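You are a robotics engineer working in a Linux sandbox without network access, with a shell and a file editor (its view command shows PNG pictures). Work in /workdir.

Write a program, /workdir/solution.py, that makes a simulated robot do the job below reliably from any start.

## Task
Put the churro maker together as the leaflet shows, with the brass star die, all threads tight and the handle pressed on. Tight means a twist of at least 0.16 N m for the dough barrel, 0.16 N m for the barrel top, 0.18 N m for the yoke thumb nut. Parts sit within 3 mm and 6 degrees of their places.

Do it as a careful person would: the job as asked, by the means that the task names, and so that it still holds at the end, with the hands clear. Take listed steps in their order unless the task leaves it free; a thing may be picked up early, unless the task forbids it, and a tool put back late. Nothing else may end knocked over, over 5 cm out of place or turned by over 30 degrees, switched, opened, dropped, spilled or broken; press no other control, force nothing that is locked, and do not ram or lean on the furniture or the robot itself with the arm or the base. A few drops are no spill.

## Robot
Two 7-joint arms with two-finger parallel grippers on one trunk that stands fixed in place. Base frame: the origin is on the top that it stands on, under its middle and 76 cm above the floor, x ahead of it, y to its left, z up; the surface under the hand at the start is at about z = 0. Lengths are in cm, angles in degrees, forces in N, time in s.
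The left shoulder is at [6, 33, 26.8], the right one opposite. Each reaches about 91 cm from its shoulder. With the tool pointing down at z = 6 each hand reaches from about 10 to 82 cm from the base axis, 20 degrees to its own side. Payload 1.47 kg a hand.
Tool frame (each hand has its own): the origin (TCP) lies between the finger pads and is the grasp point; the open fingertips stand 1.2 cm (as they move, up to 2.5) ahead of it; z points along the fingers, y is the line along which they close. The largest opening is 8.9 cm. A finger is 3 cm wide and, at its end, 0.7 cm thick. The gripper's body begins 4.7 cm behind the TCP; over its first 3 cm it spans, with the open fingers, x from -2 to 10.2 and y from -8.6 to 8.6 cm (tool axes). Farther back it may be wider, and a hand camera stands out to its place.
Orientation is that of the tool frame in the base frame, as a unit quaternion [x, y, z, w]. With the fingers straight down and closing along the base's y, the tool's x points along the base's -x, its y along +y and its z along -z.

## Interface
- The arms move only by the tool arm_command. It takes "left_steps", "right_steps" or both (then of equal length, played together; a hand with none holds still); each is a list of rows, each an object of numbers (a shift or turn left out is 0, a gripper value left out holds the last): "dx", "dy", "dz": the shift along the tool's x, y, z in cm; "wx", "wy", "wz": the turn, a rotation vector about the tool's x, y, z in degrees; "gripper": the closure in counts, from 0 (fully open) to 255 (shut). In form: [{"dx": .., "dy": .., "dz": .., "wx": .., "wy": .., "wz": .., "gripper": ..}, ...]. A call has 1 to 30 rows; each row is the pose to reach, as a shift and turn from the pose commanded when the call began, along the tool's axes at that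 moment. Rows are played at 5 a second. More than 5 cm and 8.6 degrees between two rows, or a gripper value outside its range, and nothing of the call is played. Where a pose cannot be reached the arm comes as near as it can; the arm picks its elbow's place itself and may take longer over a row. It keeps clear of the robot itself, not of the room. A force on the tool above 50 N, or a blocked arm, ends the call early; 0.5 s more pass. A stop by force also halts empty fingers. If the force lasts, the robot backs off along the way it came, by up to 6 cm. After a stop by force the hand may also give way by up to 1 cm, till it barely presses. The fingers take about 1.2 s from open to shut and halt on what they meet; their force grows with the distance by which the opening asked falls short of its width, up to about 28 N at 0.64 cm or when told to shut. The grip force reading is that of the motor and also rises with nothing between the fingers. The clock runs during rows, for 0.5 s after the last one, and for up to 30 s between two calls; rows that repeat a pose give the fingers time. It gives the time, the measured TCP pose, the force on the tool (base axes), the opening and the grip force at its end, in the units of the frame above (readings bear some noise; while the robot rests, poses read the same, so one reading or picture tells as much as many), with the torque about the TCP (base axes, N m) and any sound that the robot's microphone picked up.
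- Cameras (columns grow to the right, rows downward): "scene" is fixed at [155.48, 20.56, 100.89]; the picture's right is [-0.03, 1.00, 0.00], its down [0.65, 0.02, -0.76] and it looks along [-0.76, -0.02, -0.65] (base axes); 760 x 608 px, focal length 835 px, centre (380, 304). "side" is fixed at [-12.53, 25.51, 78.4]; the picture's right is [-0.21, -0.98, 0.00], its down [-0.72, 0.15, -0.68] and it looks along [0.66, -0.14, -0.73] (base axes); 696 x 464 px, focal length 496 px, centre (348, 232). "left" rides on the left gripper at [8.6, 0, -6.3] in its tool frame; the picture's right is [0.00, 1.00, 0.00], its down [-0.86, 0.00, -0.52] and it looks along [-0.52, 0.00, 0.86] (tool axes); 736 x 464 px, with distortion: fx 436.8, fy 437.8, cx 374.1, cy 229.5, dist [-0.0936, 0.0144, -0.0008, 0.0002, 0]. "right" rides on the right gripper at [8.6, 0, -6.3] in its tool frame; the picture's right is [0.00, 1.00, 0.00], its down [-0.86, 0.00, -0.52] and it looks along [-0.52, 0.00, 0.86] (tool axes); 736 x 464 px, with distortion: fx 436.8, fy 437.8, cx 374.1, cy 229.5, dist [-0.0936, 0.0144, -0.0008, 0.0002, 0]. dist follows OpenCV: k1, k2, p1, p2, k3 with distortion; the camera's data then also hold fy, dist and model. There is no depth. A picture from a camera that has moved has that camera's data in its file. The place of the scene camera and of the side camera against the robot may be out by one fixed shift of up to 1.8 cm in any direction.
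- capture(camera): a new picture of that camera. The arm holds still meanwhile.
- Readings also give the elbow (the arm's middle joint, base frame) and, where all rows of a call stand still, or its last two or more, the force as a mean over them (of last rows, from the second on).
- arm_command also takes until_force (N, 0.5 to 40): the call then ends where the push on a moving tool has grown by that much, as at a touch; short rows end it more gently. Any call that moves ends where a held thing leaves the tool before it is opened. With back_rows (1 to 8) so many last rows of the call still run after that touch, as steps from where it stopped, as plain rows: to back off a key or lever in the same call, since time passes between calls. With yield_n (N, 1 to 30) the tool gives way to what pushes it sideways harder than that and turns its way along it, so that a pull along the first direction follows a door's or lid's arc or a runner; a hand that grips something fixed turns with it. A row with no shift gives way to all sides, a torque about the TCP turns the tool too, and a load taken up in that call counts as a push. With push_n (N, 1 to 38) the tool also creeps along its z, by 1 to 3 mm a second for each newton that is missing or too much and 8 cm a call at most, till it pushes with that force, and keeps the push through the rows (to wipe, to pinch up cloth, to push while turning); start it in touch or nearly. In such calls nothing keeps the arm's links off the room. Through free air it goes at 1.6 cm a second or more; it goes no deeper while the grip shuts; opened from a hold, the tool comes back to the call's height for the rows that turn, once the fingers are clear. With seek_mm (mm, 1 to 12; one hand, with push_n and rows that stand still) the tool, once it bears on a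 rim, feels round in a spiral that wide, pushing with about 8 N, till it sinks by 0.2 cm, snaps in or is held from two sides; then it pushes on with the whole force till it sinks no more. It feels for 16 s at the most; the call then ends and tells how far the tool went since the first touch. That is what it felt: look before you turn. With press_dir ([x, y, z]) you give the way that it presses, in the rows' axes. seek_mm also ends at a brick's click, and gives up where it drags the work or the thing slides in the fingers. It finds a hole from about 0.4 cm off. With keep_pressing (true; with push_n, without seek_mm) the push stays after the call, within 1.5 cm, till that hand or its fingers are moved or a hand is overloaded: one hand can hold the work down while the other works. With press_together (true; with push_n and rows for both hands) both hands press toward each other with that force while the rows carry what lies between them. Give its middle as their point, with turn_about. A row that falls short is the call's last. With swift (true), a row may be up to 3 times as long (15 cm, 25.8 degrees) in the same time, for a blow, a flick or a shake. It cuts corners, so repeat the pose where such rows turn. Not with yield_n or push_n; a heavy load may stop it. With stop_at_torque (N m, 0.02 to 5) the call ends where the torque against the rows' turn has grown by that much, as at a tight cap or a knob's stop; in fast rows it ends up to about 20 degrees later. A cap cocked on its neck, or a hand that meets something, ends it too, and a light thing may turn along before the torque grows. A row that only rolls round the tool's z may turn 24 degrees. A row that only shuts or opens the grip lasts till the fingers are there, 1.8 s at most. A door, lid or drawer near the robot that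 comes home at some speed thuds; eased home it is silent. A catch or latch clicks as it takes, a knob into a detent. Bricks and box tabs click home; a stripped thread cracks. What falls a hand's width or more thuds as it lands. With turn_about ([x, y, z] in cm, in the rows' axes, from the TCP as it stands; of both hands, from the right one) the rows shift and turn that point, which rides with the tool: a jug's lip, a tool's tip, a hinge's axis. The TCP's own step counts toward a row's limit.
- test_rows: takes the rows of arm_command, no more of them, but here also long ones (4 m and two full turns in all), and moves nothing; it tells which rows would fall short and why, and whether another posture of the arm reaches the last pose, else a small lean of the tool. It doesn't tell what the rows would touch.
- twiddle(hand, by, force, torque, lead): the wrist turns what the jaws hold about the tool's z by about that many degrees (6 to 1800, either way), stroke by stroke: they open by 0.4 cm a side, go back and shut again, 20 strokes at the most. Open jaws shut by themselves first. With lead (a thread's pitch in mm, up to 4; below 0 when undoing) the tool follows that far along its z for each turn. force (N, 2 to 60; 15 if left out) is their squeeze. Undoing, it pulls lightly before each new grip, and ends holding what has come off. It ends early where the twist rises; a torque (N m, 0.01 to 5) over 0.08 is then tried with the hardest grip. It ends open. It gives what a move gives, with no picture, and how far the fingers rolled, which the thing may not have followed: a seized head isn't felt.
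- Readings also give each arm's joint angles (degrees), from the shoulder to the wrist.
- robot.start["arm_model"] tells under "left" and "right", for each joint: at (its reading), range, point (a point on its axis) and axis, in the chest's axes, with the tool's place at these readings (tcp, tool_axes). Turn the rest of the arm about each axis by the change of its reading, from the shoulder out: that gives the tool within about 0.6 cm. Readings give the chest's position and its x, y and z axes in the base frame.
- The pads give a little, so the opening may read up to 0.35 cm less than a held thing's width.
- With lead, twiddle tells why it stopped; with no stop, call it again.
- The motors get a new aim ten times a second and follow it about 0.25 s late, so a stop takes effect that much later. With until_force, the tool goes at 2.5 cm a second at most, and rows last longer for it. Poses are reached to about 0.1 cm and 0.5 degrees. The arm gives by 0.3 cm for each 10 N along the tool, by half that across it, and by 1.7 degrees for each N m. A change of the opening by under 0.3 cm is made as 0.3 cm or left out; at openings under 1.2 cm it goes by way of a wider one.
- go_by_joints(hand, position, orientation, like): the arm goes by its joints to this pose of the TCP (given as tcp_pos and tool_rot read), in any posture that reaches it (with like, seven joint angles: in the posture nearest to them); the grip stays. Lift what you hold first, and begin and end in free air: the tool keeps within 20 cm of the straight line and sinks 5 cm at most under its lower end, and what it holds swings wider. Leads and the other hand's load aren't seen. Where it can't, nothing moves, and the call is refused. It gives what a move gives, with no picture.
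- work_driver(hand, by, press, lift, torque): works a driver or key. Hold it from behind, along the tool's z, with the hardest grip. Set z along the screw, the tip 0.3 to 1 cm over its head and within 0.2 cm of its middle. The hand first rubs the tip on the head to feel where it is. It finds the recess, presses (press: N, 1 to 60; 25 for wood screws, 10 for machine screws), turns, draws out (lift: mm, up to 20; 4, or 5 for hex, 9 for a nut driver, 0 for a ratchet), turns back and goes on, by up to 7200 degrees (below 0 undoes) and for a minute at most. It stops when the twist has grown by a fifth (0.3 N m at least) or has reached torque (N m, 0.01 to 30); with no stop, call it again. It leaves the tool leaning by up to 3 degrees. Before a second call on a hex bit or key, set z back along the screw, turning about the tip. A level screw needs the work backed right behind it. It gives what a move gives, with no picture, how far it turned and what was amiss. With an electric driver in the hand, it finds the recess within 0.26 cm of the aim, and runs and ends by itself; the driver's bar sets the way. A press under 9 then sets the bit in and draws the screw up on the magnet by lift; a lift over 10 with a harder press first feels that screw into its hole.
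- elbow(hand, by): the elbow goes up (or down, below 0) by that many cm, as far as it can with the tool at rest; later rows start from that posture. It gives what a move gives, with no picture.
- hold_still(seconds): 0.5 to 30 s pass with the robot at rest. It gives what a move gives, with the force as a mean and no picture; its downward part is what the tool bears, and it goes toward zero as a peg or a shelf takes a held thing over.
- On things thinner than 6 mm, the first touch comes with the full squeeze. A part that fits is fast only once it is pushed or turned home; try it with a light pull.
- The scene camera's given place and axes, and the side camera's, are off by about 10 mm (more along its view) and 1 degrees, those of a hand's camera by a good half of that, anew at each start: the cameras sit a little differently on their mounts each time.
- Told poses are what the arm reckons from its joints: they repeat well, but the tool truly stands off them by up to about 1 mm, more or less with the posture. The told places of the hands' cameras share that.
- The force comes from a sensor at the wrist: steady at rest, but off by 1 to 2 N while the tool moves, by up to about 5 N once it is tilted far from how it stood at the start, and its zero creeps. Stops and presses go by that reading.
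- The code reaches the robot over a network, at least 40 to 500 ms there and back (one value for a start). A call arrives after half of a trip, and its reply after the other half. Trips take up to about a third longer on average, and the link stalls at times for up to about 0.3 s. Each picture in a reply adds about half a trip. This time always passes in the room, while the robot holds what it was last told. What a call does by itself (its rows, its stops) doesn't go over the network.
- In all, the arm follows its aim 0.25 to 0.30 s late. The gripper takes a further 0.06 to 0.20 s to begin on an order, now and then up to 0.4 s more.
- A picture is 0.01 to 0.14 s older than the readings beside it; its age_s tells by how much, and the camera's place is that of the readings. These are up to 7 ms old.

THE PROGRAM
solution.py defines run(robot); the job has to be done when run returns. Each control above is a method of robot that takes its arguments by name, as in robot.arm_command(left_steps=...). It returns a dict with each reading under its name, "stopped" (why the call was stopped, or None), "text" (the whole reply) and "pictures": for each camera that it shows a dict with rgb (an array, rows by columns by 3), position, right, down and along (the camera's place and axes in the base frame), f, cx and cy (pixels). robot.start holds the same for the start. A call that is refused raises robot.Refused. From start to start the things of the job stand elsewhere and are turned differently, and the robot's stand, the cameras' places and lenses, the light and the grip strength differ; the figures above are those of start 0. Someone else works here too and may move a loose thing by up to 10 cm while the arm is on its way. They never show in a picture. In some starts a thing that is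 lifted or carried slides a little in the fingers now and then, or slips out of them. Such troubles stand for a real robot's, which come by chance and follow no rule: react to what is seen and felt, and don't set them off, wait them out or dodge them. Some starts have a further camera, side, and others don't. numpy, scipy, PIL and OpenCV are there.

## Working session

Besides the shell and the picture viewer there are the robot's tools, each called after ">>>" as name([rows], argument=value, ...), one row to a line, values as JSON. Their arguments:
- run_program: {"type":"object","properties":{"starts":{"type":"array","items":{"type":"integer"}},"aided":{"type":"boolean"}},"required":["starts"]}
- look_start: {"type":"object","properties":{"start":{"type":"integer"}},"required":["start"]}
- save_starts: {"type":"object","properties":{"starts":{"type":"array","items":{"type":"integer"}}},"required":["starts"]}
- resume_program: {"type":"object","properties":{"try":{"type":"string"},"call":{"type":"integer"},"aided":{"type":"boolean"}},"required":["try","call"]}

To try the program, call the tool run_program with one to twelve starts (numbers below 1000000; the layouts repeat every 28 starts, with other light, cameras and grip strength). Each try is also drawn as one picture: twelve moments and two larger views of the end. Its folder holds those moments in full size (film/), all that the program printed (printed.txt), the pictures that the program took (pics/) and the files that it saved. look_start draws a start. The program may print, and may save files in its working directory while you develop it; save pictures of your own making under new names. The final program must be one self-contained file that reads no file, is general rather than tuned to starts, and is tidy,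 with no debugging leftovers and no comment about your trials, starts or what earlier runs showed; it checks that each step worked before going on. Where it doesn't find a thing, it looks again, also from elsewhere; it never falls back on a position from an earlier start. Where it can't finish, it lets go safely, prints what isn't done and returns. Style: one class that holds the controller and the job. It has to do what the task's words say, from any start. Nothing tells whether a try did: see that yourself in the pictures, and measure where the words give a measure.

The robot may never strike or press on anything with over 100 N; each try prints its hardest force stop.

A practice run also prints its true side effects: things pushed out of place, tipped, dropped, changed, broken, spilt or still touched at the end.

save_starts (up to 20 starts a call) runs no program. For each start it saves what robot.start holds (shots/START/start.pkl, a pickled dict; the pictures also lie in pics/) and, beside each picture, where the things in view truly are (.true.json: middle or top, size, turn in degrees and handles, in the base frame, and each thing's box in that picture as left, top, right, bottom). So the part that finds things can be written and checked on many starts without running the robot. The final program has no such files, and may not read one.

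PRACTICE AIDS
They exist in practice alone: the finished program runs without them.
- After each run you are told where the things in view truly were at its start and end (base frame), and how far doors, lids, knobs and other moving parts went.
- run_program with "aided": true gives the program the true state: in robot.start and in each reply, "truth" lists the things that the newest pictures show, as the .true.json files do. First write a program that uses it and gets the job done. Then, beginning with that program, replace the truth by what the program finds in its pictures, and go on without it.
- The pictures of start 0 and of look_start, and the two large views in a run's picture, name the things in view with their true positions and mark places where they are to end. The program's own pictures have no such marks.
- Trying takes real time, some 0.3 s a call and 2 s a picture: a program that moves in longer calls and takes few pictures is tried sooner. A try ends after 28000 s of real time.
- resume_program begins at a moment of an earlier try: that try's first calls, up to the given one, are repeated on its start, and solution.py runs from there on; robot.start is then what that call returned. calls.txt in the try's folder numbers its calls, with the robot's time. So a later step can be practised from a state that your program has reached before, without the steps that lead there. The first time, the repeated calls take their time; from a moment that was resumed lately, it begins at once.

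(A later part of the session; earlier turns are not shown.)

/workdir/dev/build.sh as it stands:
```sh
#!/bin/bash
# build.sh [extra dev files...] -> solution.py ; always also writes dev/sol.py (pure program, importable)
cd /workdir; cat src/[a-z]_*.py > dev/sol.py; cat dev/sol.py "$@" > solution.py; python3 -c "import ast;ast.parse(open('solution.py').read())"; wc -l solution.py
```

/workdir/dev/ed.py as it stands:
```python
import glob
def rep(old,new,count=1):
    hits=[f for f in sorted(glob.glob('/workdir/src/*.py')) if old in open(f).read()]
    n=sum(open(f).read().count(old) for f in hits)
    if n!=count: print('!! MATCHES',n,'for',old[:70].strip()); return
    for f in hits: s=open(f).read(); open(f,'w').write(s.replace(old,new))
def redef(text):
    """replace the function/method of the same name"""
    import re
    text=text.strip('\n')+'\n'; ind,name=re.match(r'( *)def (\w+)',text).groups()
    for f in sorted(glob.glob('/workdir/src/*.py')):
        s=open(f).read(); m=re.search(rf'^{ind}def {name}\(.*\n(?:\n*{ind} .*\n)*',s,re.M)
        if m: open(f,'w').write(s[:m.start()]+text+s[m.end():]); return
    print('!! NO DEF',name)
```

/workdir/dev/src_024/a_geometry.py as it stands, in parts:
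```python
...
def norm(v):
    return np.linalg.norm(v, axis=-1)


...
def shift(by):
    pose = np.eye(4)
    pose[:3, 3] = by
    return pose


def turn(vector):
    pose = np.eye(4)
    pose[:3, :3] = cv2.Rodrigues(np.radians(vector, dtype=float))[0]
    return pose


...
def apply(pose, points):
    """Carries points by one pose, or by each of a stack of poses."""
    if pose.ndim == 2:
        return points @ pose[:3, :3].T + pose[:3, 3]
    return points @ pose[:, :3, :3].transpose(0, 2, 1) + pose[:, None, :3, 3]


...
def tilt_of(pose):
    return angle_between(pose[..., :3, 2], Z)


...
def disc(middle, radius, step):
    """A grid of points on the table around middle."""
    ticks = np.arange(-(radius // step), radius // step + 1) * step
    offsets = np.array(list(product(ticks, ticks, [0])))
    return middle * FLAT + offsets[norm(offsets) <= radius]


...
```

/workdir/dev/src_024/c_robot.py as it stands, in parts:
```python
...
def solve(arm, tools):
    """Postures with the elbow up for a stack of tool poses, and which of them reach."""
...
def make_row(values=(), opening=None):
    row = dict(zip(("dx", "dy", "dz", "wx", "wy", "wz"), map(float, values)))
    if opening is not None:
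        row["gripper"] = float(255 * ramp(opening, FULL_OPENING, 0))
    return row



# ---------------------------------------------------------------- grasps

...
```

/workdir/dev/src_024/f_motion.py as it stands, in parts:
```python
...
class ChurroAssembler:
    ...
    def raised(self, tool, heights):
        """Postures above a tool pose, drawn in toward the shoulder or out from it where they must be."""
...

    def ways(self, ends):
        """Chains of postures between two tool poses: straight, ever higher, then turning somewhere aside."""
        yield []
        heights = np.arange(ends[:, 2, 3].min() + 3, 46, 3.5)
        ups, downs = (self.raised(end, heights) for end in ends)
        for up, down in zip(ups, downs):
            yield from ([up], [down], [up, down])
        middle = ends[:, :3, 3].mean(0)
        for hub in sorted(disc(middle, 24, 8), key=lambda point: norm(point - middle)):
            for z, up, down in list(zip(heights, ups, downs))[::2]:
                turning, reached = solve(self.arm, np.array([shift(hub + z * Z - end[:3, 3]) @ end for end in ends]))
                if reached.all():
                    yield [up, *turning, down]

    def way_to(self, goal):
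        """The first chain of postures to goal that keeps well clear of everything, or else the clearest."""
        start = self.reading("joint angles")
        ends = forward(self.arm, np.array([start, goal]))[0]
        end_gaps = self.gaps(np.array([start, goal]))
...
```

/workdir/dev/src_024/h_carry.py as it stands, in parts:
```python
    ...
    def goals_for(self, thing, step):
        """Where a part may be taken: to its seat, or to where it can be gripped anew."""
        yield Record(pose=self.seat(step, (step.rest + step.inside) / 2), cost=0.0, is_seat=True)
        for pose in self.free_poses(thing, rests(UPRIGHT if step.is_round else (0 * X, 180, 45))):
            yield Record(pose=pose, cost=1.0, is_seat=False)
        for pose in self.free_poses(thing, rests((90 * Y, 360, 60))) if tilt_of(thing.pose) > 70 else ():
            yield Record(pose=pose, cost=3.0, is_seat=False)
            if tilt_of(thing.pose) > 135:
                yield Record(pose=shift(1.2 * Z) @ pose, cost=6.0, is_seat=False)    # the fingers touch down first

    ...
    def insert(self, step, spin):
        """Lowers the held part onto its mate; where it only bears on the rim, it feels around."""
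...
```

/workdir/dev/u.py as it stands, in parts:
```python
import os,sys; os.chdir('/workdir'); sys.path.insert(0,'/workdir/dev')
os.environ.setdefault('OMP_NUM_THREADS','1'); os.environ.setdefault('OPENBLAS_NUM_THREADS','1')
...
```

```bash
cd /workdir && python3 - <<'E'
import sys; sys.path.insert(0,'/workdir/dev')
from ed import *
redef('''
    def ways(self, ends):
        """Chains of postures between two tool poses: straight, ever higher, first out sideways, or turning aside."""
        yield []
        heights = np.arange(ends[:, 2, 3].min() + 3, 46, 3.5)
        ups, downs = (self.raised(end, heights) for end in ends)
        for up, down in zip(ups, downs):
            yield from ([up], [down], [up, down])
        for a in range(0, 360, 45):
            out, *rises = self.raised(shift(apply(turn(a * Z), 6 * X)) @ ends[0], [0, *heights[::2]])
            yield from ([out, rise, down] for rise, down in zip(rises, downs[::2]))
        middle = ends[:, :3, 3].mean(0)
        for hub in sorted(disc(middle, 24, 8), key=lambda point: norm(point - middle)):
            for z, up, down in list(zip(heights, ups, downs))[::2]:
                turning, reached = solve(self.arm, np.array([shift(hub + z * Z - end[:3, 3]) @ end for end in ends]))
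                if reached.all():
                    yield [up, *turning, down]
''')
rep("if tilt_of(thing.pose) > 70 else ()","if tilt_of(thing.pose) > 55 else ()")
rep("    return row\n\n\n\n# ---","    return row\n\n\n# ---")
E
grep -n -B4 -A1 "\- grasps" src/*.py | head; dev/build.sh >/dev/null; cd /workdir; (PYTHONPATH=dev timeout 550 python3 dev/fuzz.py - 124 243 255 9 45 > v/f1.txt 2>&1 &) ; PYTHONPATH=dev timeout 550 python3 dev/fuzz.py - 62 108 116 273 253 61 2>&1 | cut -c1-260; sleep 20; cut -c1-260 v/f1.txt
```

```text
src/c_robot.py-132-        row["gripper"] = float(255 * ramp(opening, FULL_OPENING, 0))
src/c_robot.py-133-    return row
src/c_robot.py-134-
src/c_robot.py-135-
src/c_robot.py:136:# ---------------------------------------------------------------- grasps
src/c_robot.py-137-
Traceback (most recent call last):
  File "/workdir/dev/fuzz.py", line 2, in <module>
    from mock import *
  File "/workdir/dev/mock.py", line 1, in <module>
    from u import *
  File "/workdir/dev/u.py", line 6, in <module>
    import sol; from sol import *
    ^^^^^^^^^^
  File "/workdir/dev/sol.py", line 13, in <module>
    import cv2
ModuleNotFoundError: No module named 'cv2'
Traceback (most recent call last):
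  File "/workdir/dev/fuzz.py", line 2, in <module>
    from mock import *
  File "/workdir/dev/mock.py", line 1, in <module>
    from u import *
  File "/workdir/dev/u.py", line 6, in <module>
    import sol; from sol import *
    ^^^^^^^^^^
  File "/workdir/dev/sol.py", line 13, in <module>
    import cv2
ModuleNotFoundError: No module named 'cv2'
```

```bash
cd /workdir; (timeout 550 python3 dev/fuzz.py - 124 243 255 9 45 > v/f1.txt 2>&1 &) ; timeout 550 python3 dev/fuzz.py - 62 108 116 273 253 61 2>&1 | cut -c1-260; sleep 10; cut -c1-260 v/f1.txt
```

```text
ok 62 132 barrel at[43. 25.] rel[-4.  5.] t0 cpu5 barrel:l0.1 0/0
ok 108 100 barrel top at[63.  6.] rel[ 9. -4.] t0 cpu3 el top:l0.2 0/0
ok 116 114 yoke at[50. 27.] rel[6. 4.] t0 cpu3 yoke:l0.4 0/0
FAIL  273 84 yoke at[ 8. 10.] rel[-34.  27.] t0 cpu163 yoke:r9.8 45/45* | there is no clear way. | yoke:r11.4 45/45* | yoke:r13.0 45/45* | yoke:r14.6 45/45* | yoke:r16.2 45/45* | yoke:r17.8 45/45*
ok 253 157 thumb nut at[80. 23.] rel[29. -8.] t65 cpu26 mb nut:l10.7 90/29* | mb nut:l4.3 60/30* | mb nut:l0.1 0/0
FAIL  61 130 thumb nut at[54. 22.] rel[ 5. -2.] t90 cpu18 the thumb nut can't be gripped where it seems to lie.
ok 124 176 plunger at[43. 42.] rel[1. 5.] t98 cpu57 lunger:l11.4 105/16* | lunger:l3.8 45/45* | lunger:l0.1 0/0
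ok 243 178 star die at[41. 22.] rel[-0.  6.] t48 cpu9 ar die:l5.7 45/22* | ar die:l0.8 0/0
ok 255 88 barrel top at[51. 32.] rel[ 6. -4.] t0 cpu3 el top:l0.7 15/15
ok 9 127 barrel top at[45. 36.] rel[6. 5.] t0 cpu3 el top:l0.2 0/0
ok 45 184 gasket at[51. -4.] rel[-6.  1.] t0 cpu6 gasket:l7.5 45/45* | gasket:l2.2 15/15
```

```bash
cd /workdir; cat dev/rec.py dev/trace.py dev/sum.sh; cat dev/m.py | head -40
```

```text
# ======================= DEV HARNESS (not part of the program)
import pickle as _pk, sys as _sys, time as _time, traceback as _tb
class Recorder:
    def __init__(s,robot):
        s.robot=robot; s.start=robot.start; s.Refused=robot.Refused; s.log=[('start',{},s.pack(robot.start))]; s.truth={}; s.upd(robot.start); s.t0=_time.time(); s.clock=0; s.part=0; s.size=0; s.n=0
    def upd(s,o):
        T={}
        for t in o.get('truth') or []: T.setdefault(t['name'],[]).append(t)
        s.truth.update(T)
    def pack(s,o):
        o=dict(o); o['pictures']={k:dict(p,rgb=cv2.imencode('.png',np.ascontiguousarray(p['rgb']))[1]) for k,p in (o.get('pictures') or {}).items()}; return o
    def __getattr__(s,name):
        def call(**k):
            s.n+=1
            try: o=getattr(s.robot,name)(**k)
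            except s.Refused as e: s.log.append((name,k,str(e))); print(f'  #{s.n} REFUSED',name,e); raise
            s.log.append((name,k,s.pack(o))); s.upd(o); s.clock=o.get('clock',s.clock)
            if name=='capture':
                s.size+=1; print(f'  #{s.n} capture',k['camera'])
                if s.size>=35: s.save()
            else:
                h=k.get('hand') or ('left' if 'left_steps' in k else 'right'); heard=[l for l in o['text'].split('\n') if 'heard' in l or 'short' in l]
                print(f"  #{s.n} {name[:3]} {h[0]} t{s.clock:.0f} p{o[h+'_tcp_pos']} q{[round(a) for a in o[h+'_joint angles']]} F{o[h+'_contact_force']} Tz{o[h+'_torque'][2]} w{o[h+'_opening']}/{o[h+'_finger_force']}".replace(', ',','),(o['stopped'] or '')[:32],*heard)
            return o
        return call
    def save(s):
        _pk.dump(s.log,open(f'rec{s.part:02d}.pkl','wb')); s.log=[]; s.part+=1; s.size=0
def recorded(fn):
    def run(robot):
        np.set_printoptions(precision=2,suppress=True,linewidth=190)
        out=_sys.stdout; _sys.stdout=open('log.txt','w',buffering=1); r=Recorder(robot)
        try: fn(r)
        except Exception: _tb.print_exc(file=_sys.stdout)
        finally:
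            r.save(); print('END sim',round(r.clock),'real',round(_time.time()-r.t0),'cpu',round(_time.process_time()),'calls',r.n); _sys.stdout.close(); _sys.stdout=out
            print(''.join([l[:130] for l in open('log.txt') if l[0] not in ' @X' and 'in place' not in l][-2:]))
    return run
_TN={'stand':'churro maker stand','leaflet':'churro maker leaflet','plain die':'plain die','drip saucer':'drip saucer','yoke':'two-armed yoke','thumb nut':'yoke thumb nut','star die':'star die','gasket':'die gasket','barrel':'dough barrel','plunger':'dough plunger','barrel top':'barrel top','handle':'cross handle','board':' board'}
def _err(c,kind,pose):
    L=[t for n,l in c.robot.truth.items() if n.endswith(_TN[kind.name]) for t in l]; p=apply(pose,kind.solid.centre); s=f'{kind.name} at{p} tilt{tilt_of(pose):.1f}'
    if c.stand and norm((pose-c.stand.pose)[:2,3])<10: s+=f' rel{(inverse(c.stand.pose)@pose)[:3,3]}'
    if not L: return s
    t=min(L,key=lambda t:norm(p-t['centre'])); return s+f" err{p-t['centre']} ttilt{t['tilt']}"
_S=[]
def _hook():
    C=ChurroAssembler; G=globals()
    def wrapm(name,after):
        f=getattr(C,name)
        def g(c,*a,**k):
            n=len(_S); r=f(c,*a,**k); t=after(c,r,*a)
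            print(f'@{c.robot.n} t{c.robot.clock:.0f} {name}:',t,np.array(_S[n:][:12]))
            c.robot.log.append(('state',dict(what=name,n=c.robot.n,hand=c.hand,mounts={h:m.copy() for h,m in c.mounts.items()},held=c.held and(c.held.thing.kind.name,c.held.pose.copy()),fixtures=[([h[0] for h in HOLDERS].index(s) if False else next(i for i,h in enumerate(HOLDERS) if h[0] is s),p) for s,p in c.fixtures[3:]],things=[dict(vars(t),kind=t.kind.name,pose=t.pose.copy()) for t in c.things]),''))
            return r
        setattr(C,name,g)
    def wrapf(name,get):
        f=G[name]
        def g(*a,**k): r=f(*a,**k); _S.append(get(r)); return r
        G[name]=g
    wrapf('best_fit',lambda r:r[0]); wrapf('search',lambda r:r[0][0] if r else -1)
    wrapm('survey',lambda c,r:f'fix{len(c.fixtures)-3} '+''.join(f'\n S {_err(c,t.kind,t.pose)} {"LOST"*bool(t.lost)}' for t in c.things)+f'\n S {np.array(_S[-42:-24])}')
    wrapm('calibrate_closely',lambda c,r,*v:f'{c.mounts[c.hand][:3,3]} {turn_of(c.mounts[c.hand])} '+_err(c,c.stand.kind,c.stand.pose))
    wrapm('inspect',lambda c,r,t:f'={r:.2f} '+_err(c,t.kind,t.pose)+' LOST'*bool(t.lost))
    wrapm('seek',lambda c,r,t,s:f'{s} '+_err(c,t.kind,t.pose)+' LOST'*bool(t.lost))
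    wrapm('plan',lambda c,r,t,*s:'NONE' if np.isinf(r.cost) else f'{r.hand} cost{r.cost:.2f} lean{180-tilt_of(r.grasp):.0f}/{180-tilt_of(t.pose@r.grasp):.0f} g{r.grasp[:3,3]} {"seat" if r.goal.is_seat else r.goal.pose[:3,3]}')
    wrapm('reach_for',lambda c,r,t,*a:_err(c,t.kind,t.pose))
    wrapm('refit_held',lambda c,r,v:f'{c.held.pose[:3,3]} ax{np.degrees(c.held.pose[:2,2])} '+_err(c,c.held.thing.kind,c.tool@c.held.pose))
    wrapm('line_up',lambda c,r,s,*a:f'seat{r[:2,3]} off{(r-c.seat(s,0))[:2,3]}')
    wrapm('insert',lambda c,r,s,*a:f'{r} z{(c.tool@c.held.pose)[2,3]:.2f}')
    wrapm('screw',lambda c,r,t,s:t.fast); wrapm('press_on',lambda c,r,t,s:t.fast); wrapm('centre_on',lambda c,r,t,s:''); wrapm('put_down',lambda c,r,p:''); wrapm('recover',lambda c,r:''); wrapm('do_step',lambda c,r,*s:'')
_hook()
run=recorded(run)
#!/bin/bash
for d in /workdir/runs/$1*; do echo -n "${d##*start}: "; awk '{ if (match($0,/^ *[#@][0-9]+/)) n=substr($1,2)+0 } /^Trying|^Giving|^Traceback|REFUSED/{ s=$0; sub(/Trying again: (the )?/,"",s); sub(/ out of the fingers/,"",s); sub(/Not fitted.*/,"",s); if (s!=l) printf "%d %s ",n,substr(s,1,60); else printf "+ "; l=s } /heard/{ s=$0; sub(/.*heard: /,"",s); printf "(%d %s) ",n,substr(s,1,5) } /put_down:/{printf "%d down ",n} /LOST/&&!/^ S/{printf "%d LOST ",n} /insert: False/{printf "%d NOINS ",n} /screw: False/{printf "%d NOSCREW ",n} /press_on/{printf "%d press ",n}' $d/log.txt; echo; done
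from mock import *
import traceback
C=pickle.load(open('dev/cal.pkl','rb'))
def things_of(s):
    f=f'dev/th{s}.pkl'
    if not os.path.exists(f):
        V,T,M=load(f'009_start{s}',C[s][0]); S=V[0]; V=[v for v in V if v.hand=='left']
        c=ChurroAssembler(Mock(s%28)); c.robot.capture=lambda camera:dict(pictures=unpack(records(f'009_start{s}')[5][2])['pictures']); c.robot.start['pictures'].pop('side',0)
        def circle(p,a):
            for v in V: v.mount=c.mounts['left']
            return V[:3] if a>25 else V[-3:]
        c.circle=circle; c.scout=lambda p,m:V[3:-3] if m==3 else []
        t0=time.time(); c.survey(); print(s,'survey',round(time.time()-t0),'holders',len(c.fixtures)-3,[round(10*norm(near_truth(T,t.kind.name,t.pose)[1])) for t in c.things])
        pickle.dump(([(t.kind.name,t.pose) for t in c.things],c.fixtures),open(f,'wb'))
    return pickle.load(open(f,'rb'))
L={s:things_of(s) for s in map(int,sys.argv[1:])}
sol.best_fit=lambda so,g,v,scr=(),**k:(.6,g[0][0]); sol.refine=lambda so,p,*a,**k:p; sol.search=lambda *a,**k:[]; sol.agreement=lambda *a,**k:(1,1,1)
class M2(Mock):
    def reply(s,*a):
        o=Mock.reply(s,*a)
        for h in HANDS:
            o[h+'_opening']=max(o[h+'_opening'],s.width); o[h+'_torque']=[0,0,.3*(s.w[h]<s.width)]
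        return o
    def arm_command(s,**k):
        o=Mock.arm_command(s,**k)
        if 'stop_at_torque' in k and (k.get('left_steps') or k['right_steps'])[0]['wz']<5: o['stopped']='torque'
        return o
class A(ChurroAssembler):
    def calibrate(c): c.mounts[c.hand]=np.eye(4)
    def calibrate_closely(c,v): pass
    def survey(c): pass
    def put_down(c,p): t=c.held.thing; super().put_down(p); t.pose=p
    def press_on(c,t,s): c.sounds.append('snap'); super().press_on(t,s)
    def do_step(c,st,t): c.robot.width=BANDS[st.name][0].width; super().do_step(st,t)
    def pick(c,t,st,r):
        c.robot.width=r.grip.width; out.append(f'{st.name[-6:]}:{r.hand[0]}{r.cost:.1f} {180-tilt_of(r.grasp):.0f}/{180-tilt_of(t.pose@r.grasp):.0f}{"" if r.goal.is_seat else "*"}'); super().pick(t,st,r)
sol.print=lambda t:'in place' in t or out.append(t[:90])
for s in L:
    out=[]; r=M2(s%28); r.width=0; c=A(r); c.unseen_height=0.; c.mounts['left']=np.eye(4); t0=time.time()
    for n,p in L[s][0]: c.add_thing(n,p)
```

```bash
cd /workdir; (timeout 560 python3 dev/m.py 29 31 32 37 40 > v/f1.txt 2>&1 &) ; timeout 560 python3 dev/m.py 44 45 49 50 55 2>&1 | cut -c1-330; sleep 15; cut -c1-330 v/f1.txt; dev/build.sh dev/rec.py dev/trace.py; df -h /workdir | tail -1
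```

```text
44 sim899 cpu136 saucer:l0.2 0/0 | yoke:r5.1 15/15* | yoke:l0.2 0/0 | mb nut:l8.3 30/30* | mb nut:l0.1 0/0 | mb nut:l3.1 15/15 | ar die:l0.8 0/0 | gasket:l2.0 15/15 | barrel:l4.4 60/33* | barrel:l0.1 0/0 | lunger:l17.3 135/35* | lunger:l4.1 60/30* | lunger:l0.1 0/0 | el top:l2.2 15/15 | handle:l0.3 0/0
45 sim836 cpu101 saucer:l0.2 0/0 | yoke:l0.6 0/0 | mb nut:l0.2 0/0 | mb nut:l9.8 90/1* | mb nut:l4.4 60/30* | mb nut:l0.1 0/0 | ar die:l0.8 0/0 | gasket:l2.0 15/15 | barrel:l10.1 105/11* | barrel:l3.9 45/45* | barrel:l0.1 0/0 | lunger:l0.1 0/0 | el top:l0.9 15/15 | handle:l0.7 0/0
49 sim841 cpu86 saucer:l0.2 0/0 | yoke:l2.6 0/0* | yoke:l0.3 0/0 | mb nut:l0.1 0/0 | mb nut:l9.6 105/16* | mb nut:l4.4 60/30* | mb nut:l0.1 0/0 | ar die:l2.3 15/15 | gasket:l2.0 15/15 | barrel:l4.2 60/34* | barrel:l0.1 0/0 | lunger:l0.1 0/0 | el top:l0.8 15/15 | handle:l0.1 0/0
50 sim834 cpu78 saucer:l0.9 15/15 | yoke:l0.8 15/15 | mb nut:l0.1 0/0 | mb nut:l0.1 0/0 | ar die:r7.0 60/12* | ar die:l0.8 0/0 | gasket:r3.2 15/15 | barrel:l4.2 45/49* | barrel:l0.1 0/0 | lunger:l0.2 0/0 | el top:l0.5 15/1 | handle:l3.4 0/15* | handle:l0.2 0/0
55 sim791 cpu91 saucer:l0.3 0/0 | yoke:l0.4 0/0 | mb nut:l0.1 0/0 | mb nut:l0.1 0/0 | ar die:l2.3 15/34 | gasket:l2.0 15/15 | barrel:l4.0 45/48* | barrel:l0.1 0/0 | lunger:l12.1 120/28* | lunger:l3.8 45/45* | lunger:l0.1 0/0 | el top:l0.6 15/3 | handle:l0.8 15/15
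   mock: rows out of reach [21.81 26.58  3.52]
   mock: rows out of reach [21.81 26.58  3.52]
29 sim734 cpu48 saucer:l0.2 0/0 | yoke:l1.6 15/15 | mb nut:l0.1 0/0 | mb nut:l0.5 15/15 | ar die:l2.4 15/34 | gasket:l2.0 15/15 | barrel:l0.1 0/0 | lunger:l0.4 15/15 | el top:l4.7 45/45* | el top:l0.2 0/0 | handle:l0.1 0/0
31 sim765 cpu64 saucer:l0.2 0/0 | yoke:l1.0 0/0 | mb nut:l4.9 45/21* | mb nut:l0.1 0/0 | mb nut:l0.1 0/0 | ar die:l1.7 15/15 | gasket:l2.0 15/15 | barrel:l0.1 0/0 | lunger:l0.5 15/15 | el top:l0.7 15/15 | handle:l3.6 30/30* | handle:l0.2 0/0
32 sim789 cpu65 saucer:l0.4 0/0 | yoke:l3.4 30/30* | yoke:l1.2 15/15 | mb nut:l0.1 0/0 | mb nut:l0.1 0/0 | ar die:l2.2 15/32 | gasket:l2.0 15/15 | barrel:l4.1 45/51* | barrel:l0.1 0/0 | lunger:l0.1 0/0 | el top:l0.1 0/0 | handle:l1.3 15/20
37 sim804 cpu98 saucer:l1.4 15/15 | yoke:l0.8 0/0 | mb nut:l0.1 0/0 | mb nut:l0.5 15/15 | ar die:l0.8 0/0 | gasket:l2.0 15/15 | barrel:l4.0 60/34* | barrel:l0.2 0/0 | lunger:l10.3 105/10* | lunger:l3.8 45/45* | lunger:l0.1 0/0 | el top:l0.1 0/0 | handle:l0.1 0/0
40 sim708 cpu39 saucer:l0.9 15/15 | yoke:l0.8 15/15 | mb nut:l0.1 0/0 | mb nut:l0.1 0/0 | ar die:r2.0 0/0 | gasket:r3.2 15/15 | barrel:l0.1 0/0 | lunger:l0.2 0/0 | el top:l0.1 0/0 | handle:l0.1 0/0
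1878 solution.py
/dev/vda        252G   14G   68G  17% /
```

>>> run_program(starts=[224,225,227,229,240,242,243,244,246,248,249,251], aided=false)

```text
start 224: the program ran to its end; ended at 1122 s after 616 calls; force stops 0; side effects: none; picture: runs/025_start224/film.png
truly, at the start (base frame, cm): churro maker stand middle [51.5, 8.3, 4.4], turned 35.0 degrees; drip saucer middle [31.7, 0.0, 1.7], turned 39.0 degrees; two-armed yoke middle [15.2, 5.6, 1.8], turned 51.0 degrees; star die middle [22.4, -13.8, 1.6], turned -142.0 degrees; die gasket middle [24.0, -6.3, 1.9], turned 39.0 degrees; dough plunger middle [66.7, 39.5, 8.2], turned 39.0 degrees; yoke thumb nut middle [73.2, 10.0, 2.0], turned 56.0 degrees; yoke thumb nut middle [81.7, 29.0, 2.0], turned -153.0 degrees; dough barrel middle [65.5, 28.2, 3.6], turned 91.0 degrees; barrel top middle [75.1, 46.6, 1.1], turned -29.0 degrees; cross handle middle [73.2, 33.1, 2.0], turned -42.0 degrees; plain die middle [38.1, -7.7, 2.6], turned 39.0 degrees; churro die board middle [27.2, -2.4, 1.2], turned 39.0 degrees; churro maker leaflet middle [35.4, 43.4, 13.3], turned 42.0 degrees
truly, at the end (base frame, cm): churro maker stand middle [51.4, 8.4, 4.4], turned 35.0 degrees; drip saucer middle [51.4, 8.4, 2.6], turned 15.0 degrees; two-armed yoke middle [51.4, 8.3, 7.5], turned -145.0 degrees; star die middle [51.3, 8.3, 7.7], turned -154.0 degrees; die gasket middle [51.3, 8.3, 9.2], turned 74.0 degrees; dough plunger middle [51.4, 8.3, 16.8], turned -121.0 degrees; yoke thumb nut middle [46.3, 4.8, 8.7], turned 24.0 degrees; yoke thumb nut middle [56.5, 11.9, 8.7], turned 169.0 degrees; dough barrel middle [51.4, 8.3, 13.2], turned 174.0 degrees; barrel top middle [51.4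, 8.3, 18.8], turned -59.0 degrees; cross handle middle [51.4, 8.3, 24.0], turned -146.0 degrees; churro maker leaflet middle [35.4, 43.4, 13.3], turned 42.0 degrees
END sim 1122 real 1696 cpu 110 calls 616

start 225: the program ran to its end; ended at 1124 s after 615 calls; force stops 0; side effects: none; picture: runs/025_start225/film.png
truly, at the start (base frame, cm): churro maker stand middle [53.3, 36.5, 4.4], turned 32.0 degrees; drip saucer middle [39.3, 23.2, 1.7], turned 55.0 degrees; two-armed yoke middle [22.3, 26.5, 1.8], turned 146.0 degrees; star die middle [46.4, 3.6, 1.6], turned 105.0 degrees; die gasket middle [33.6, 15.0, 1.9], turned 55.0 degrees; dough plunger middle [71.5, 56.5, 8.2], turned -165.0 degrees; yoke thumb nut middle [55.0, 72.7, 2.0], turned 12.0 degrees; yoke thumb nut middle [66.6, 73.6, 2.0], turned -140.0 degrees; dough barrel middle [54.7, 64.3, 6.4], turned 55.0 degrees; barrel top middle [79.9, 72.4, 1.1], turned -95.0 degrees; cross handle middle [64.9, 64.2, 2.0], turned -133.0 degrees; plain die middle [47.5, 17.5, 2.6], turned 55.0 degrees; churro die board middle [35.6, 19.7, 1.2], turned 55.0 degrees; churro maker leaflet middle [27.2, 68.5, 13.3], turned 45.0 degrees
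truly, at the end (base frame, cm): churro maker stand middle [53.3, 36.5, 4.4], turned 32.0 degrees; drip saucer middle [53.3, 36.5, 2.6], turned 147.0 degrees; two-armed yoke middle [53.4, 36.6, 7.5], turned -148.0 degrees; star die middle [53.4, 36.6, 7.7], turned 150.0 degrees; die gasket middle [53.4, 36.6, 9.2], turned 78.0 degrees; dough plunger middle [53.4, 36.6, 16.8], turned -177.0 degrees; yoke thumb nut middle [48.1, 33.2, 8.7], turned 90.0 degrees; yoke thumb nut middle [58.6, 39.9, 8.7], turned -177.0 degrees; dough barrel middle [53.4, 36.6, 13.2], turned -81.0 degrees; barrel top middle [53.4, 36.6, 18.9], turned -143.0 degrees; cross handle middle [53.4, 36.6, 24.0], turned -147.0 degrees; plain die middle [47.5, 17.5, 2.6], turned 55.0 degrees; churro die board middle [35.6, 19.7, 1.2], turned 55.0 degrees
Trying again: the gasket slipped out of the fingers.
END sim 1124 real 1635 cpu 92 calls 615

start 227: the program ran to its end; ended at 1195 s after 640 calls; force stops 0; side effects: none; picture: runs/025_start227/film.png
truly, at the start (base frame, cm): churro maker stand middle [51.5, 16.0, 4.4], turned 36.0 degrees; drip saucer middle [34.0, 1.1, 1.7], turned 36.0 degrees; two-armed yoke middle [16.0, 7.0, 1.8], turned -138.0 degrees; star die middle [22.2, -15.1, 1.6], turned 131.0 degrees; die gasket middle [25.9, -4.7, 1.9], turned 36.0 degrees; dough plunger middle [74.6, 45.7, 7.3], turned 44.0 degrees; yoke thumb nut middle [52.8, 37.5, 1.1], turned -143.0 degrees; yoke thumb nut middle [71.6, 22.7, 2.0], turned -49.0 degrees; dough barrel middle [62.1, 34.9, 6.4], turned 36.0 degrees; barrel top middle [79.3, 29.4, 2.0], turned 162.0 degrees; cross handle middle [86.4, 22.8, 2.0], turned 33.0 degrees; churro maker leaflet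 middle [37.4, 45.8, 13.3], turned 33.0 degrees; plain die middle [39.9, -7.0, 2.6], turned 36.0 degrees; churro die board middle [29.4, -1.0, 1.2], turned 36.0 degrees; churro barrel board middle [71.6, 29.4, 0.7], turned 36.0 degrees
truly, at the end (base frame, cm): churro maker stand middle [51.5, 16.0, 4.4], turned 36.0 degrees; drip saucer middle [51.6, 16.1, 2.6], turned -168.0 degrees; two-armed yoke middle [51.6, 16.0, 7.5], turned -144.0 degrees; star die middle [51.7, 16.0, 7.7], turned 101.0 degrees; die gasket middle [51.7, 16.0, 9.2], turned 58.0 degrees; dough plunger middle [51.6, 16.1, 16.8], turned 4.0 degrees; yoke thumb nut middle [46.5, 12.4, 8.7], turned -121.0 degrees; yoke thumb nut middle [56.5, 19.7, 8.7], turned -139.0 degrees; dough barrel middle [51.6, 16.0, 13.2], turned -69.0 degrees; barrel top middle [51.6, 16.0, 18.8], turned 146.0 degrees; cross handle middle [51.6, 16.1, 24.0], turned 37.0 degrees; churro maker leaflet middle [37.4, 45.8, 13.3], turned 33.0 degrees
END sim 1195 real 1805 cpu 107 calls 640

start 229: the program ran to its end; ended at 1132 s after 641 calls; force stops 0; side effects: none; picture: runs/025_start229/film.png
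truly, at the start (base frame, cm): churro maker stand middle [50.7, 32.7, 4.4], turned 51.0 degrees; drip saucer middle [39.2, 15.2, 1.7], turned 48.0 degrees; two-armed yoke middle [22.3, 19.6, 1.8], turned -85.0 degrees; star die middle [43.1, -5.3, 1.8], turned -119.0 degrees; die gasket middle [32.4, 7.8, 1.9], turned 48.0 degrees; dough plunger middle [61.0, 58.4, 8.2], turned -173.0 degrees; yoke thumb nut middle [63.9, 69.8, 1.1], turned 108.0 degrees; yoke thumb nut middle [70.9, 60.8, 2.0], turned 147.0 degrees; dough barrel middle [69.0, 48.4, 3.6], turned -103.0 degrees; barrel top middle [85.7, 57.8, 1.1], turned 117.0 degrees; cross handle middle [80.0, 38.7, 2.0], turned -146.0 degrees; churro maker leaflet middle [33.2, 60.6, 13.3], turned 42.0 degrees; plain die middle [46.5, 8.4, 2.6], turned 48.0 degrees; churro die board middle [35.0, 12.2, 1.2], turned 48.0 degrees; churro barrel board middle [70.2, 50.5, 0.7], turned 48.0 degrees
truly, at the end (base frame, cm): churro maker stand middle [50.7, 32.6, 4.4], turned 51.0 degrees; drip saucer middle [50.8, 32.6, 2.6], turned -160.0 degrees; two-armed yoke middle [50.8, 32.7, 7.5], turned 51.0 degrees; star die middle [50.9, 32.7, 7.7], turned 148.0 degrees; die gasket middle [50.9, 32.7, 9.2], turned 92.0 degrees; dough plunger middle [50.8, 32.7, 16.8], turned 103.0 degrees; yoke thumb nut middle [54.6, 37.5, 8.7], turned 56.0 degrees; yoke thumb nut middle [46.9, 27.8, 8.7], turned 100.0 degrees; dough barrel middle [50.8, 32.7, 13.2], turned -115.0 degrees; barrel top middle [50.8, 32.7, 18.9], turned -117.0 degrees; cross handle middle [50.8, 32.7, 24.0], turned -129.0 degrees; churro maker leaflet middle [33.2, 60.6, 13.3], turned 42.0 degrees; churro die board middle [35.0, 12.2, 1.2], turned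 48.0 degrees
END sim 1132 real 1681 cpu 107 calls 641

start 240: the program ran to its end; ended at 1655 s after 867 calls; force stops 0; side effects: none; picture: runs/025_start240/film.png
truly, at the start (base frame, cm): churro maker stand middle [54.9, 0.3, 4.4], turned 58.0 degrees; drip saucer middle [36.9, -12.1, 1.7], turned 48.0 degrees; two-armed yoke middle [24.3, -25.7, 0.9], turned -43.0 degrees; star die middle [35.5, -23.5, 2.5], turned 38.0 degrees; die gasket middle [30.1, -19.5, 1.9], turned 48.0 degrees; dough plunger middle [86.5, 32.7, 1.1], turned -10.0 degrees; yoke thumb nut middle [81.6, 12.1, 1.1], turned -129.0 degrees; yoke thumb nut middle [71.4, 41.7, 1.1], turned -1.0 degrees; dough barrel middle [57.1, 28.9, 3.6], turned 31.0 degrees; barrel top middle [74.0, 12.6, 2.0], turned 40.0 degrees; cross handle middle [67.9, 18.6, 2.0], turned -109.0 degrees; plain die middle [44.3, -18.8, 2.6], turned 48.0 degrees; churro maker leaflet middle [31.5, 33.4, 13.3], turned 45.0 degrees; churro die board middle [32.8, -15.1, 1.2], turned 48.0 degrees
truly, at the end (base frame, cm): churro maker stand middle [54.7, 0.3, 4.4], turned 58.0 degrees; drip saucer middle [54.8, 0.4, 2.6], turned 106.0 degrees; two-armed yoke middle [54.8, 0.4, 7.5], turned 57.0 degrees; star die middle [54.8, 0.3, 7.7], turned 18.0 degrees; die gasket middle [54.8, 0.3, 9.2], turned 98.0 degrees; dough plunger middle [54.7, 0.4, 16.8], turned -149.0 degrees; yoke thumb nut middle [51.4, -4.9, 8.7], turned -124.0 degrees; yoke thumb nut middle [58.1, 5.6, 8.7], turned -66.0 degrees; dough barrel middle [54.8, 0.4, 13.2], turned 123.0 degrees; barrel top middle [54.8, 0.4, 18.8], turned 30.0 degrees; cross handle middle [54.7, 0.4, 24.0], turned -123.0 degrees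; churro maker leaflet middle [34.6, 31.1, 13.3], turned 54.0 degrees
Trying again: the fingers met something on the way to the plunger.
END sim 1654 real 2426 cpu 288 calls 867

start 242: the program ran to its end; ended at 1324 s after 601 calls; force stops 0; side effects: none; picture: runs/025_start242/film.png
truly, at the start (base frame, cm): churro maker stand middle [49.6, 20.1, 4.4], turned 44.0 degrees; drip saucer middle [32.6, 7.4, 1.7], turned 46.0 degrees; two-armed yoke middle [16.9, 14.7, 1.8], turned 118.0 degrees; star die middle [37.1, -10.2, 2.5], turned 66.0 degrees; die gasket middle [25.7, 0.2, 1.9], turned 46.0 degrees; dough plunger middle [70.8, 56.1, 7.3], turned -114.0 degrees; yoke thumb nut middle [61.7, 31.3, 2.0], turned 32.0 degrees; yoke thumb nut middle [75.8, 36.1, 2.0], turned -30.0 degrees; dough barrel middle [80.2, 44.1, 3.1], turned 54.0 degrees; barrel top middle [54.3, 48.5, 2.0], turned -82.0 degrees; cross handle middle [67.0, 48.6, 2.0], turned 126.0 degrees; plain die middle [39.9, 0.5, 2.6], turned 46.0 degrees; churro maker leaflet middle [30.0, 52.0, 13.3], turned 46.0 degrees; churro die board middle [28.5, 4.5, 1.2], turned 46.0 degrees; churro barrel board middle [64.5, 42.0, 0.7], turned 46.0 degrees
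truly, at the end (base frame, cm): churro maker stand middle [49.6, 20.1, 4.4], turned 44.0 degrees; drip saucer middle [49.6, 20.1, 2.6], turned 107.0 degrees; two-armed yoke middle [49.7, 20.1, 7.5], turned -136.0 degrees; star die middle [49.6, 20.2, 7.7], turned 35.0 degrees; die gasket middle [49.7, 20.2, 9.2], turned 87.0 degrees; dough plunger middle [49.7, 20.1, 16.8], turned -146.0 degrees; yoke thumb nut middle [45.1, 15.8, 8.7], turned 68.0 degrees; yoke thumb nut middle [54.1, 24.4, 8.7], turned -41.0 degrees; dough barrel middle [49.7, 20.1, 13.2], turned 145.0 degrees; barrel top middle [49.7, 20.1, 18.8], turned 10.0 degrees; cross handle middle [49.7, 20.1, 24.0], turned 44.0 degrees; churro maker leaflet middle [30.0, 52.0, 13.3], turned 46.0 degrees
Trying again: the drip saucer isn't where it was.
END sim 1324 real 1868 cpu 96 calls 601

start 243: the program ran to its end; ended at 35 s after 20 calls; force stops 0; side effects: none; picture: runs/025_start243/film.png
truly, at the start (base frame, cm): churro maker stand middle [46.3, -1.1, 4.4], turned 35.0 degrees; drip saucer middle [22.4, 4.2, 1.6], turned -98.0 degrees; two-armed yoke middle [21.7, -8.0, 1.8], turned 35.0 degrees; star die middle [28.4, -22.3, 2.5], turned 110.0 degrees; die gasket middle [22.5, -17.8, 1.9], turned 35.0 degrees; dough plunger middle [79.4, 23.2, 2.3], turned 80.0 degrees; yoke thumb nut middle [69.7, -0.4, 2.0], turned -36.0 degrees; yoke thumb nut middle [83.3, 9.5, 2.0], turned 166.0 degrees; barrel top middle [79.9, 20.4, 1.8], turned 4.0 degrees; cross handle middle [71.3, 13.0, 2.0], turned 46.0 degrees; churro maker leaflet middle [58.4, 20.4, 9.0], turned 68.0 degrees; plain die middle [36.4, -20.2, 2.6], turned 35.0 degrees; churro die board middle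 [26.0, -14.1, 1.2], turned 35.0 degrees; churro barrel board middle [68.5, 15.8, 0.7], turned 35.0 degrees
truly, at the end (base frame, cm): churro maker stand middle [46.3, -1.1, 4.4], turned 35.0 degrees; drip saucer middle [22.4, 4.2, 1.6], turned -98.0 degrees; two-armed yoke middle [21.7, -8.0, 1.8], turned 35.0 degrees; star die middle [28.4, -22.3, 2.5], turned 110.0 degrees; die gasket middle [22.5, -17.8, 1.9], turned 35.0 degrees; dough plunger middle [79.4, 23.2, 2.3], turned 80.0 degrees; yoke thumb nut middle [69.7, -0.4, 2.0], turned -36.0 degrees; yoke thumb nut middle [83.3, 9.5, 2.0], turned 166.0 degrees; barrel top middle [79.9, 20.4, 1.8], turned 4.0 degrees; cross handle middle [71.3, 13.0, 2.0], turned 46.0 degrees; churro maker leaflet middle [58.4, 20.4, 9.0], turned 68.0 degrees
Giving up: the leaflet lies over the stand. Not fitted: drip saucer, yoke, thumb nut, thumb nut, star die, gasket, barrel, plungerEND sim 35 real 35 cpu 5 calls 20

start 244: the program ran to its end; ended at 1275 s after 641 calls; force stops 0; side effects: none; picture: runs/025_start244/film.png
truly, at the start (base frame, cm): churro maker stand middle [49.0, 26.0, 4.4], turned 54.0 degrees; drip saucer middle [35.9, 8.2, 1.7], turned 48.0 degrees; two-armed yoke middle [17.7, 12.1, 1.8], turned -152.0 degrees; star die middle [27.2, -8.6, 1.6], turned -172.0 degrees; die gasket middle [29.2, 0.8, 1.9], turned 48.0 degrees; dough plunger middle [71.5, 35.7, 8.2], turned -123.0 degrees; yoke thumb nut middle [73.5, 30.3, 2.0], turned 146.0 degrees; yoke thumb nut middle [68.1, 59.9, 1.1], turned 176.0 degrees; dough barrel middle [56.3, 47.0, 6.4], turned 48.0 degrees; barrel top middle [66.7, 41.1, 2.0], turned -38.0 degrees; cross handle middle [79.1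, 49.3, 1.6], turned -15.0 degrees; plain die middle [43.3, 1.4, 2.6], turned 48.0 degrees; churro die board middle [31.8, 5.1, 1.2], turned 48.0 degrees; churro maker leaflet middle [28.2, 54.4, 13.3], turned 42.0 degrees; churro barrel board middle [66.8, 43.6, 0.7], turned 48.0 degrees
truly, at the end (base frame, cm): churro maker stand middle [49.0, 26.0, 4.4], turned 54.0 degrees; drip saucer middle [49.0, 26.0, 2.6], turned 101.0 degrees; two-armed yoke middle [49.0, 26.0, 7.5], turned 53.0 degrees; star die middle [49.0, 25.9, 7.7], turned 89.0 degrees; die gasket middle [49.0, 25.9, 9.2], turned 79.0 degrees; dough plunger middle [49.0, 26.0, 16.8], turned 163.0 degrees; yoke thumb nut middle [45.3, 21.0, 8.7], turned -11.0 degrees; yoke thumb nut middle [52.6, 31.0, 8.7], turned 45.0 degrees; dough barrel middle [49.0, 26.0, 13.2], turned 64.0 degrees; barrel top middle [49.0, 26.0, 18.8], turned -122.0 degrees; cross handle middle [49.0, 26.0, 24.0], turned 53.0 degrees; churro maker leaflet middle [28.2, 54.4, 13.3], turned 42.0 degrees
Trying again: the thumb nut slipped out of the fingers.
END sim 1275 real 1853 cpu 95 calls 641

start 246: the program ran to its end; ended at 1542 s after 829 calls; force stops 0; side effects: none; picture: runs/025_start246/film.png
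truly, at the start (base frame, cm): churro maker stand middle [49.3, -9.6, 4.4], turned 95.0 degrees; drip saucer middle [44.8, -28.4, 1.7], turned 79.0 degrees; two-armed yoke middle [35.5, -31.7, 1.8], turned 79.0 degrees; star die middle [25.2, -27.4, 1.6], turned 62.0 degrees; die gasket middle [42.9, -38.2, 1.9], turned 79.0 degrees; dough plunger middle [54.8, 21.1, 8.2], turned -162.0 degrees; yoke thumb nut middle [39.8, 32.6, 1.1], turned 148.0 degrees; yoke thumb nut middle [59.5, 12.0, 2.0], turned 173.0 degrees; dough barrel middle [43.2, 16.4, 3.6], turned 4.0 degrees; barrel top middle [61.3, 27.6, 1.7], turned 72.0 degrees; cross handle middle [69.9, 13.4, 1.7], turned -91.0 degrees; churro maker leaflet middle [18.2, 7.0, 13.3], turned 78.0 degrees; churro die board middle [42.9, -33.1, 1.2], turned 79.0 degrees; plain die middle [54.6, -30.3, 2.6], turned 79.0 degrees; churro barrel board middle [52.9, 17.9, 0.7], turned 79.0 degrees
truly, at the end (base frame, cm): churro maker stand middle [49.3, -9.6, 4.4], turned 95.0 degrees; drip saucer middle [49.3, -9.6, 2.6], turned 99.0 degrees; two-armed yoke middle [49.4, -9.7, 7.5], turned 95.0 degrees; star die middle [49.4, -9.7, 7.7], turned -64.0 degrees; die gasket middle [49.4, -9.7, 9.2], turned 164.0 degrees; dough plunger middle [49.3, -9.7, 16.8], turned 147.0 degrees; yoke thumb nut middle [48.8, -3.4, 8.7], turned -13.0 degrees; yoke thumb nut middle [49.8, -15.8, 8.7], turned 139.0 degrees; dough barrel middle [49.4, -9.7, 13.2], turned -101.0 degrees; barrel top middle [49.4, -9.7, 18.8], turned -39.0 degrees; cross handle middle [49.3, -9.7, 24.0], turned -85.0 degrees; crown capper middle [5.9, -81.4, 18.5], turned 169.0 degrees; churro maker leaflet middle [18.2, 7.0, 13.3], turned 78.0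 degrees; unsealed sauce bottle middle [-10.4, -60.4, 10.7], turned 169.0 degrees
Trying again: the barrel isn't where it was.
END sim 1542 real 2330 cpu 140 calls 829

start 248: the program ran to its end; ended at 1234 s after 643 calls; force stops 0; side effects: none; picture: runs/025_start248/film.png
truly, at the start (base frame, cm): churro maker stand middle [51.3, 31.1, 4.4], turned 64.0 degrees; drip saucer middle [35.5, 15.0, 1.7], turned 56.0 degrees; two-armed yoke middle [19.2, 8.3, 1.8], turned -153.0 degrees; star die middle [31.2, -2.7, 1.6], turned -153.0 degrees; die gasket middle [29.8, 6.8, 1.9], turned 56.0 degrees; dough plunger middle [64.4, 77.0, 1.0], turned -17.0 degrees; yoke thumb nut middle [59.9, 43.6, 2.0], turned -138.0 degrees; yoke thumb nut middle [70.0, 62.7, 1.1], turned -61.0 degrees; dough barrel middle [48.4, 58.4, 3.6], turned -98.0 degrees; barrel top middle [61.2, 52.9, 2.0], turned 128.0 degrees; cross handle middle [67.5, 56.7, 2.0], turned 146.0 degrees; churro maker leaflet middle [24.0, 58.5, 13.3], turned 50.0 degrees; plain die middle [43.7, 9.4, 2.6], turned 56.0 degrees; churro die board middle [31.8, 11.5, 1.2], turned 56.0 degrees; churro barrel board middle [61.1, 54.4, 0.7], turned 56.0 degrees
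truly, at the end (base frame, cm): churro maker stand middle [51.2, 31.1, 4.4], turned 64.0 degrees; drip saucer middle [51.3, 31.1, 2.6], turned -150.0 degrees; two-armed yoke middle [51.2, 31.1, 7.5], turned -117.0 degrees; star die middle [51.2, 31.1, 7.7], turned 165.0 degrees; die gasket middle [51.3, 31.1, 9.2], turned 106.0 degrees; dough plunger middle [51.2, 31.0, 16.8], turned 113.0 degrees; yoke thumb nut middle [48.5, 25.5, 8.7], turned -84.0 degrees; yoke thumb nut middle [54.0, 36.6, 8.7], turned -4.0 degrees; dough barrel middle [51.2, 31.1, 13.2], turned 68.0 degrees; barrel top middle [51.2, 31.1, 18.8], turned -161.0 degrees; cross handle middle [51.2, 31.0, 24.0], turned 64.0 degrees; churro maker leaflet middle [24.0, 58.5, 13.3], turned 50.0 degrees; plain die middle [43.7, 9.4, 2.6], turned 56.0 degrees
END sim 1234 real 1822 cpu 136 calls 643

start 249: the program ran to its end; ended at 1572 s after 712 calls; force stops 0; side effects: none; picture: runs/025_start249/film.png
truly, at the start (base frame, cm): churro maker stand middle [52.0, 0.2, 4.4], turned 77.0 degrees; drip saucer middle [50.9, -19.0, 1.7], turned 77.0 degrees; two-armed yoke middle [33.4, -23.5, 1.8], turned 127.0 degrees; star die middle [61.0, -28.5, 2.5], turned 175.0 degrees; die gasket middle [48.6, -28.7, 1.9], turned 77.0 degrees; dough plunger middle [74.1, 37.9, 7.3], turned -22.0 degrees; yoke thumb nut middle [73.3, 18.2, 2.0], turned -155.0 degrees; yoke thumb nut middle [50.8, 38.6, 2.0], turned -131.0 degrees; dough barrel middle [57.5, 29.6, 3.6], turned -3.0 degrees; barrel top middle [60.5, 41.1, 1.1], turned 160.0 degrees; cross handle middle [70.0, 29.1, 2.0], turned -21.0 degrees; plain die middle [60.6, -21.2, 2.6], turned 77.0 degrees; churro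 die board middle [48.8, -23.6, 1.2], turned 77.0 degrees
truly, at the end (base frame, cm): churro maker stand middle [52.0, 0.2, 4.4], turned 77.0 degrees; drip saucer middle [52.0, 0.2, 2.6], turned 63.0 degrees; two-armed yoke middle [52.0, 0.2, 7.5], turned 77.0 degrees; star die middle [52.1, 0.1, 7.7], turned -126.0 degrees; die gasket middle [52.1, 0.0, 9.2], turned 8.0 degrees; dough plunger middle [52.0, 0.2, 16.8], turned 66.0 degrees; yoke thumb nut middle [50.6, -5.8, 8.7], turned 48.0 degrees; yoke thumb nut middle [53.4, 6.3, 8.7], turned -143.0 degrees; dough barrel middle [52.0, 0.2, 13.2], turned -99.0 degrees; barrel top middle [52.0, 0.2, 18.9], turned 24.0 degrees; cross handle middle [52.0, 0.2, 24.0], turned -104.0 degrees; capper bell middle [10.6, -69.2, 26.5], slid to -0.0 (shut 0.0, open 2.0); capper lever middle [9.9, -72.2, 50.7], turned to -80.0 degrees (shut -80.0, open 20.0); crown capper middle [10.3, -70.7, 18.5], turned 167.0 degrees; churro maker leaflet middle [22.1, 17.1, 13.3], turned 81.0 degrees; unsealed sauce bottle middle [-5.3, -49.2, 10.7], turned 167.0 degrees
truly, parts that move: capper bell slides from 0 (shut) to 20 (open) mm: -0 at the start, -0 to -0 on the way, -0 at the end; capper lever turns from -80 (shut) to 20 (open) degrees: -80 at the start, -80 to -80 on the way, -80 at the end
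Trying again: the plunger has turned in the fingers.
END sim 1572 real 2220 cpu 134 calls 712

start 251: the program ran to its end; ended at 1222 s after 657 calls; force stops 0; side effects: none; picture: runs/025_start251/film.png
truly, at the start (base frame, cm): churro maker stand middle [46.7, 34.8, 4.4], turned 52.0 degrees; drip saucer middle [35.5, 20.4, 1.7], turned 54.0 degrees; two-armed yoke middle [23.4, 1.4, 0.9], turned 158.0 degrees; star die middle [45.4, 5.2, 1.6], turned 161.0 degrees; die gasket middle [29.6, 12.3, 1.9], turned 54.0 degrees; dough plunger middle [82.6, 69.0, 1.0], turned -2.0 degrees; yoke thumb nut middle [68.7, 45.8, 2.0], turned 60.0 degrees; yoke thumb nut middle [64.9, 57.2, 2.0], turned 2.0 degrees; dough barrel middle [54.9, 63.8, 3.6], turned -5.0 degrees; barrel top middle [58.6, 74.6, 1.9], turned 159.0 degrees; cross handle middle [71.3, 65.4, 1.9], turned -126.0 degrees; churro maker leaflet middle [23.3, 66.7, 13.3], turned 55.0 degrees; plain die middle [43.6, 14.5, 2.6], turned 54.0 degrees; churro die board middle [31.7, 17.0, 1.2], turned 54.0 degrees; churro barrel board middle [62.3, 59.0, 0.7], turned 54.0 degrees
truly, at the end (base frame, cm): churro maker stand middle [46.7, 34.9, 4.4], turned 52.0 degrees; drip saucer middle [46.7, 34.9, 2.6], turned -104.0 degrees; two-armed yoke middle [46.7, 34.8, 7.5], turned -128.0 degrees; star die middle [46.7, 34.9, 7.7], turned -161.0 degrees; die gasket middle [46.8, 34.9, 9.2], turned 98.0 degrees; dough plunger middle [46.7, 34.8, 16.8], turned 93.0 degrees; yoke thumb nut middle [42.8, 30.0, 8.7], turned -133.0 degrees; yoke thumb nut middle [50.5, 39.7, 8.7], turned -165.0 degrees; dough barrel middle [46.7, 34.8, 13.2], turned -40.0 degrees; barrel top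 middle [46.7, 34.8, 18.8], turned 115.0 degrees; cross handle middle [46.7, 34.8, 24.0], turned -129.0 degrees; plain die middle [43.6, 14.5, 2.6], turned 54.0 degrees; churro die board middle [31.7, 17.0, 1.2], turned 54.0 degrees
END sim 1222 real 1843 cpu 134 calls 657
```

```bash
cd /workdir; dev/sum.sh 025 | cut -c1-420
```

```text
224: 399 down (605 snap) 608 press 
225: 325 gasket slipped. 501 down (604 snap) 607 press 
227: 137 down 594 down (629 snap) 632 press 
229: 299 down 407 down 527 down (631 snap) 633 press 
240: 110 down 165 fingers met something on the way to the thumb nut. + + + 227 down 552 down 633 fingers met something on the way to the plunger. + + + 695 down 716 down (857 snap) 859 press 
242: 53 drip saucer isn't where it was. 387 down (591 snap) 593 press 
243: 18 Giving up: the leaflet lies over the stand.  
244: 127 thumb nut slipped. 596 down (631 snap) 633 press 
246: 316 down 345 down 401 gasket has turned in the fingers. 408 down 500 down 509 barrel isn't where it was. 784 down (818 snap) 821 press 
248: 389 down 474 down 495 down (632 snap) 635 press 
249: 371 gasket slipped. 442 barrel slipped. 464 down 556 plunger has turned in the fingers. 563 down (702 snap) 704 press 
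251: 397 down 488 down 509 down (647 snap) 649 press 
```

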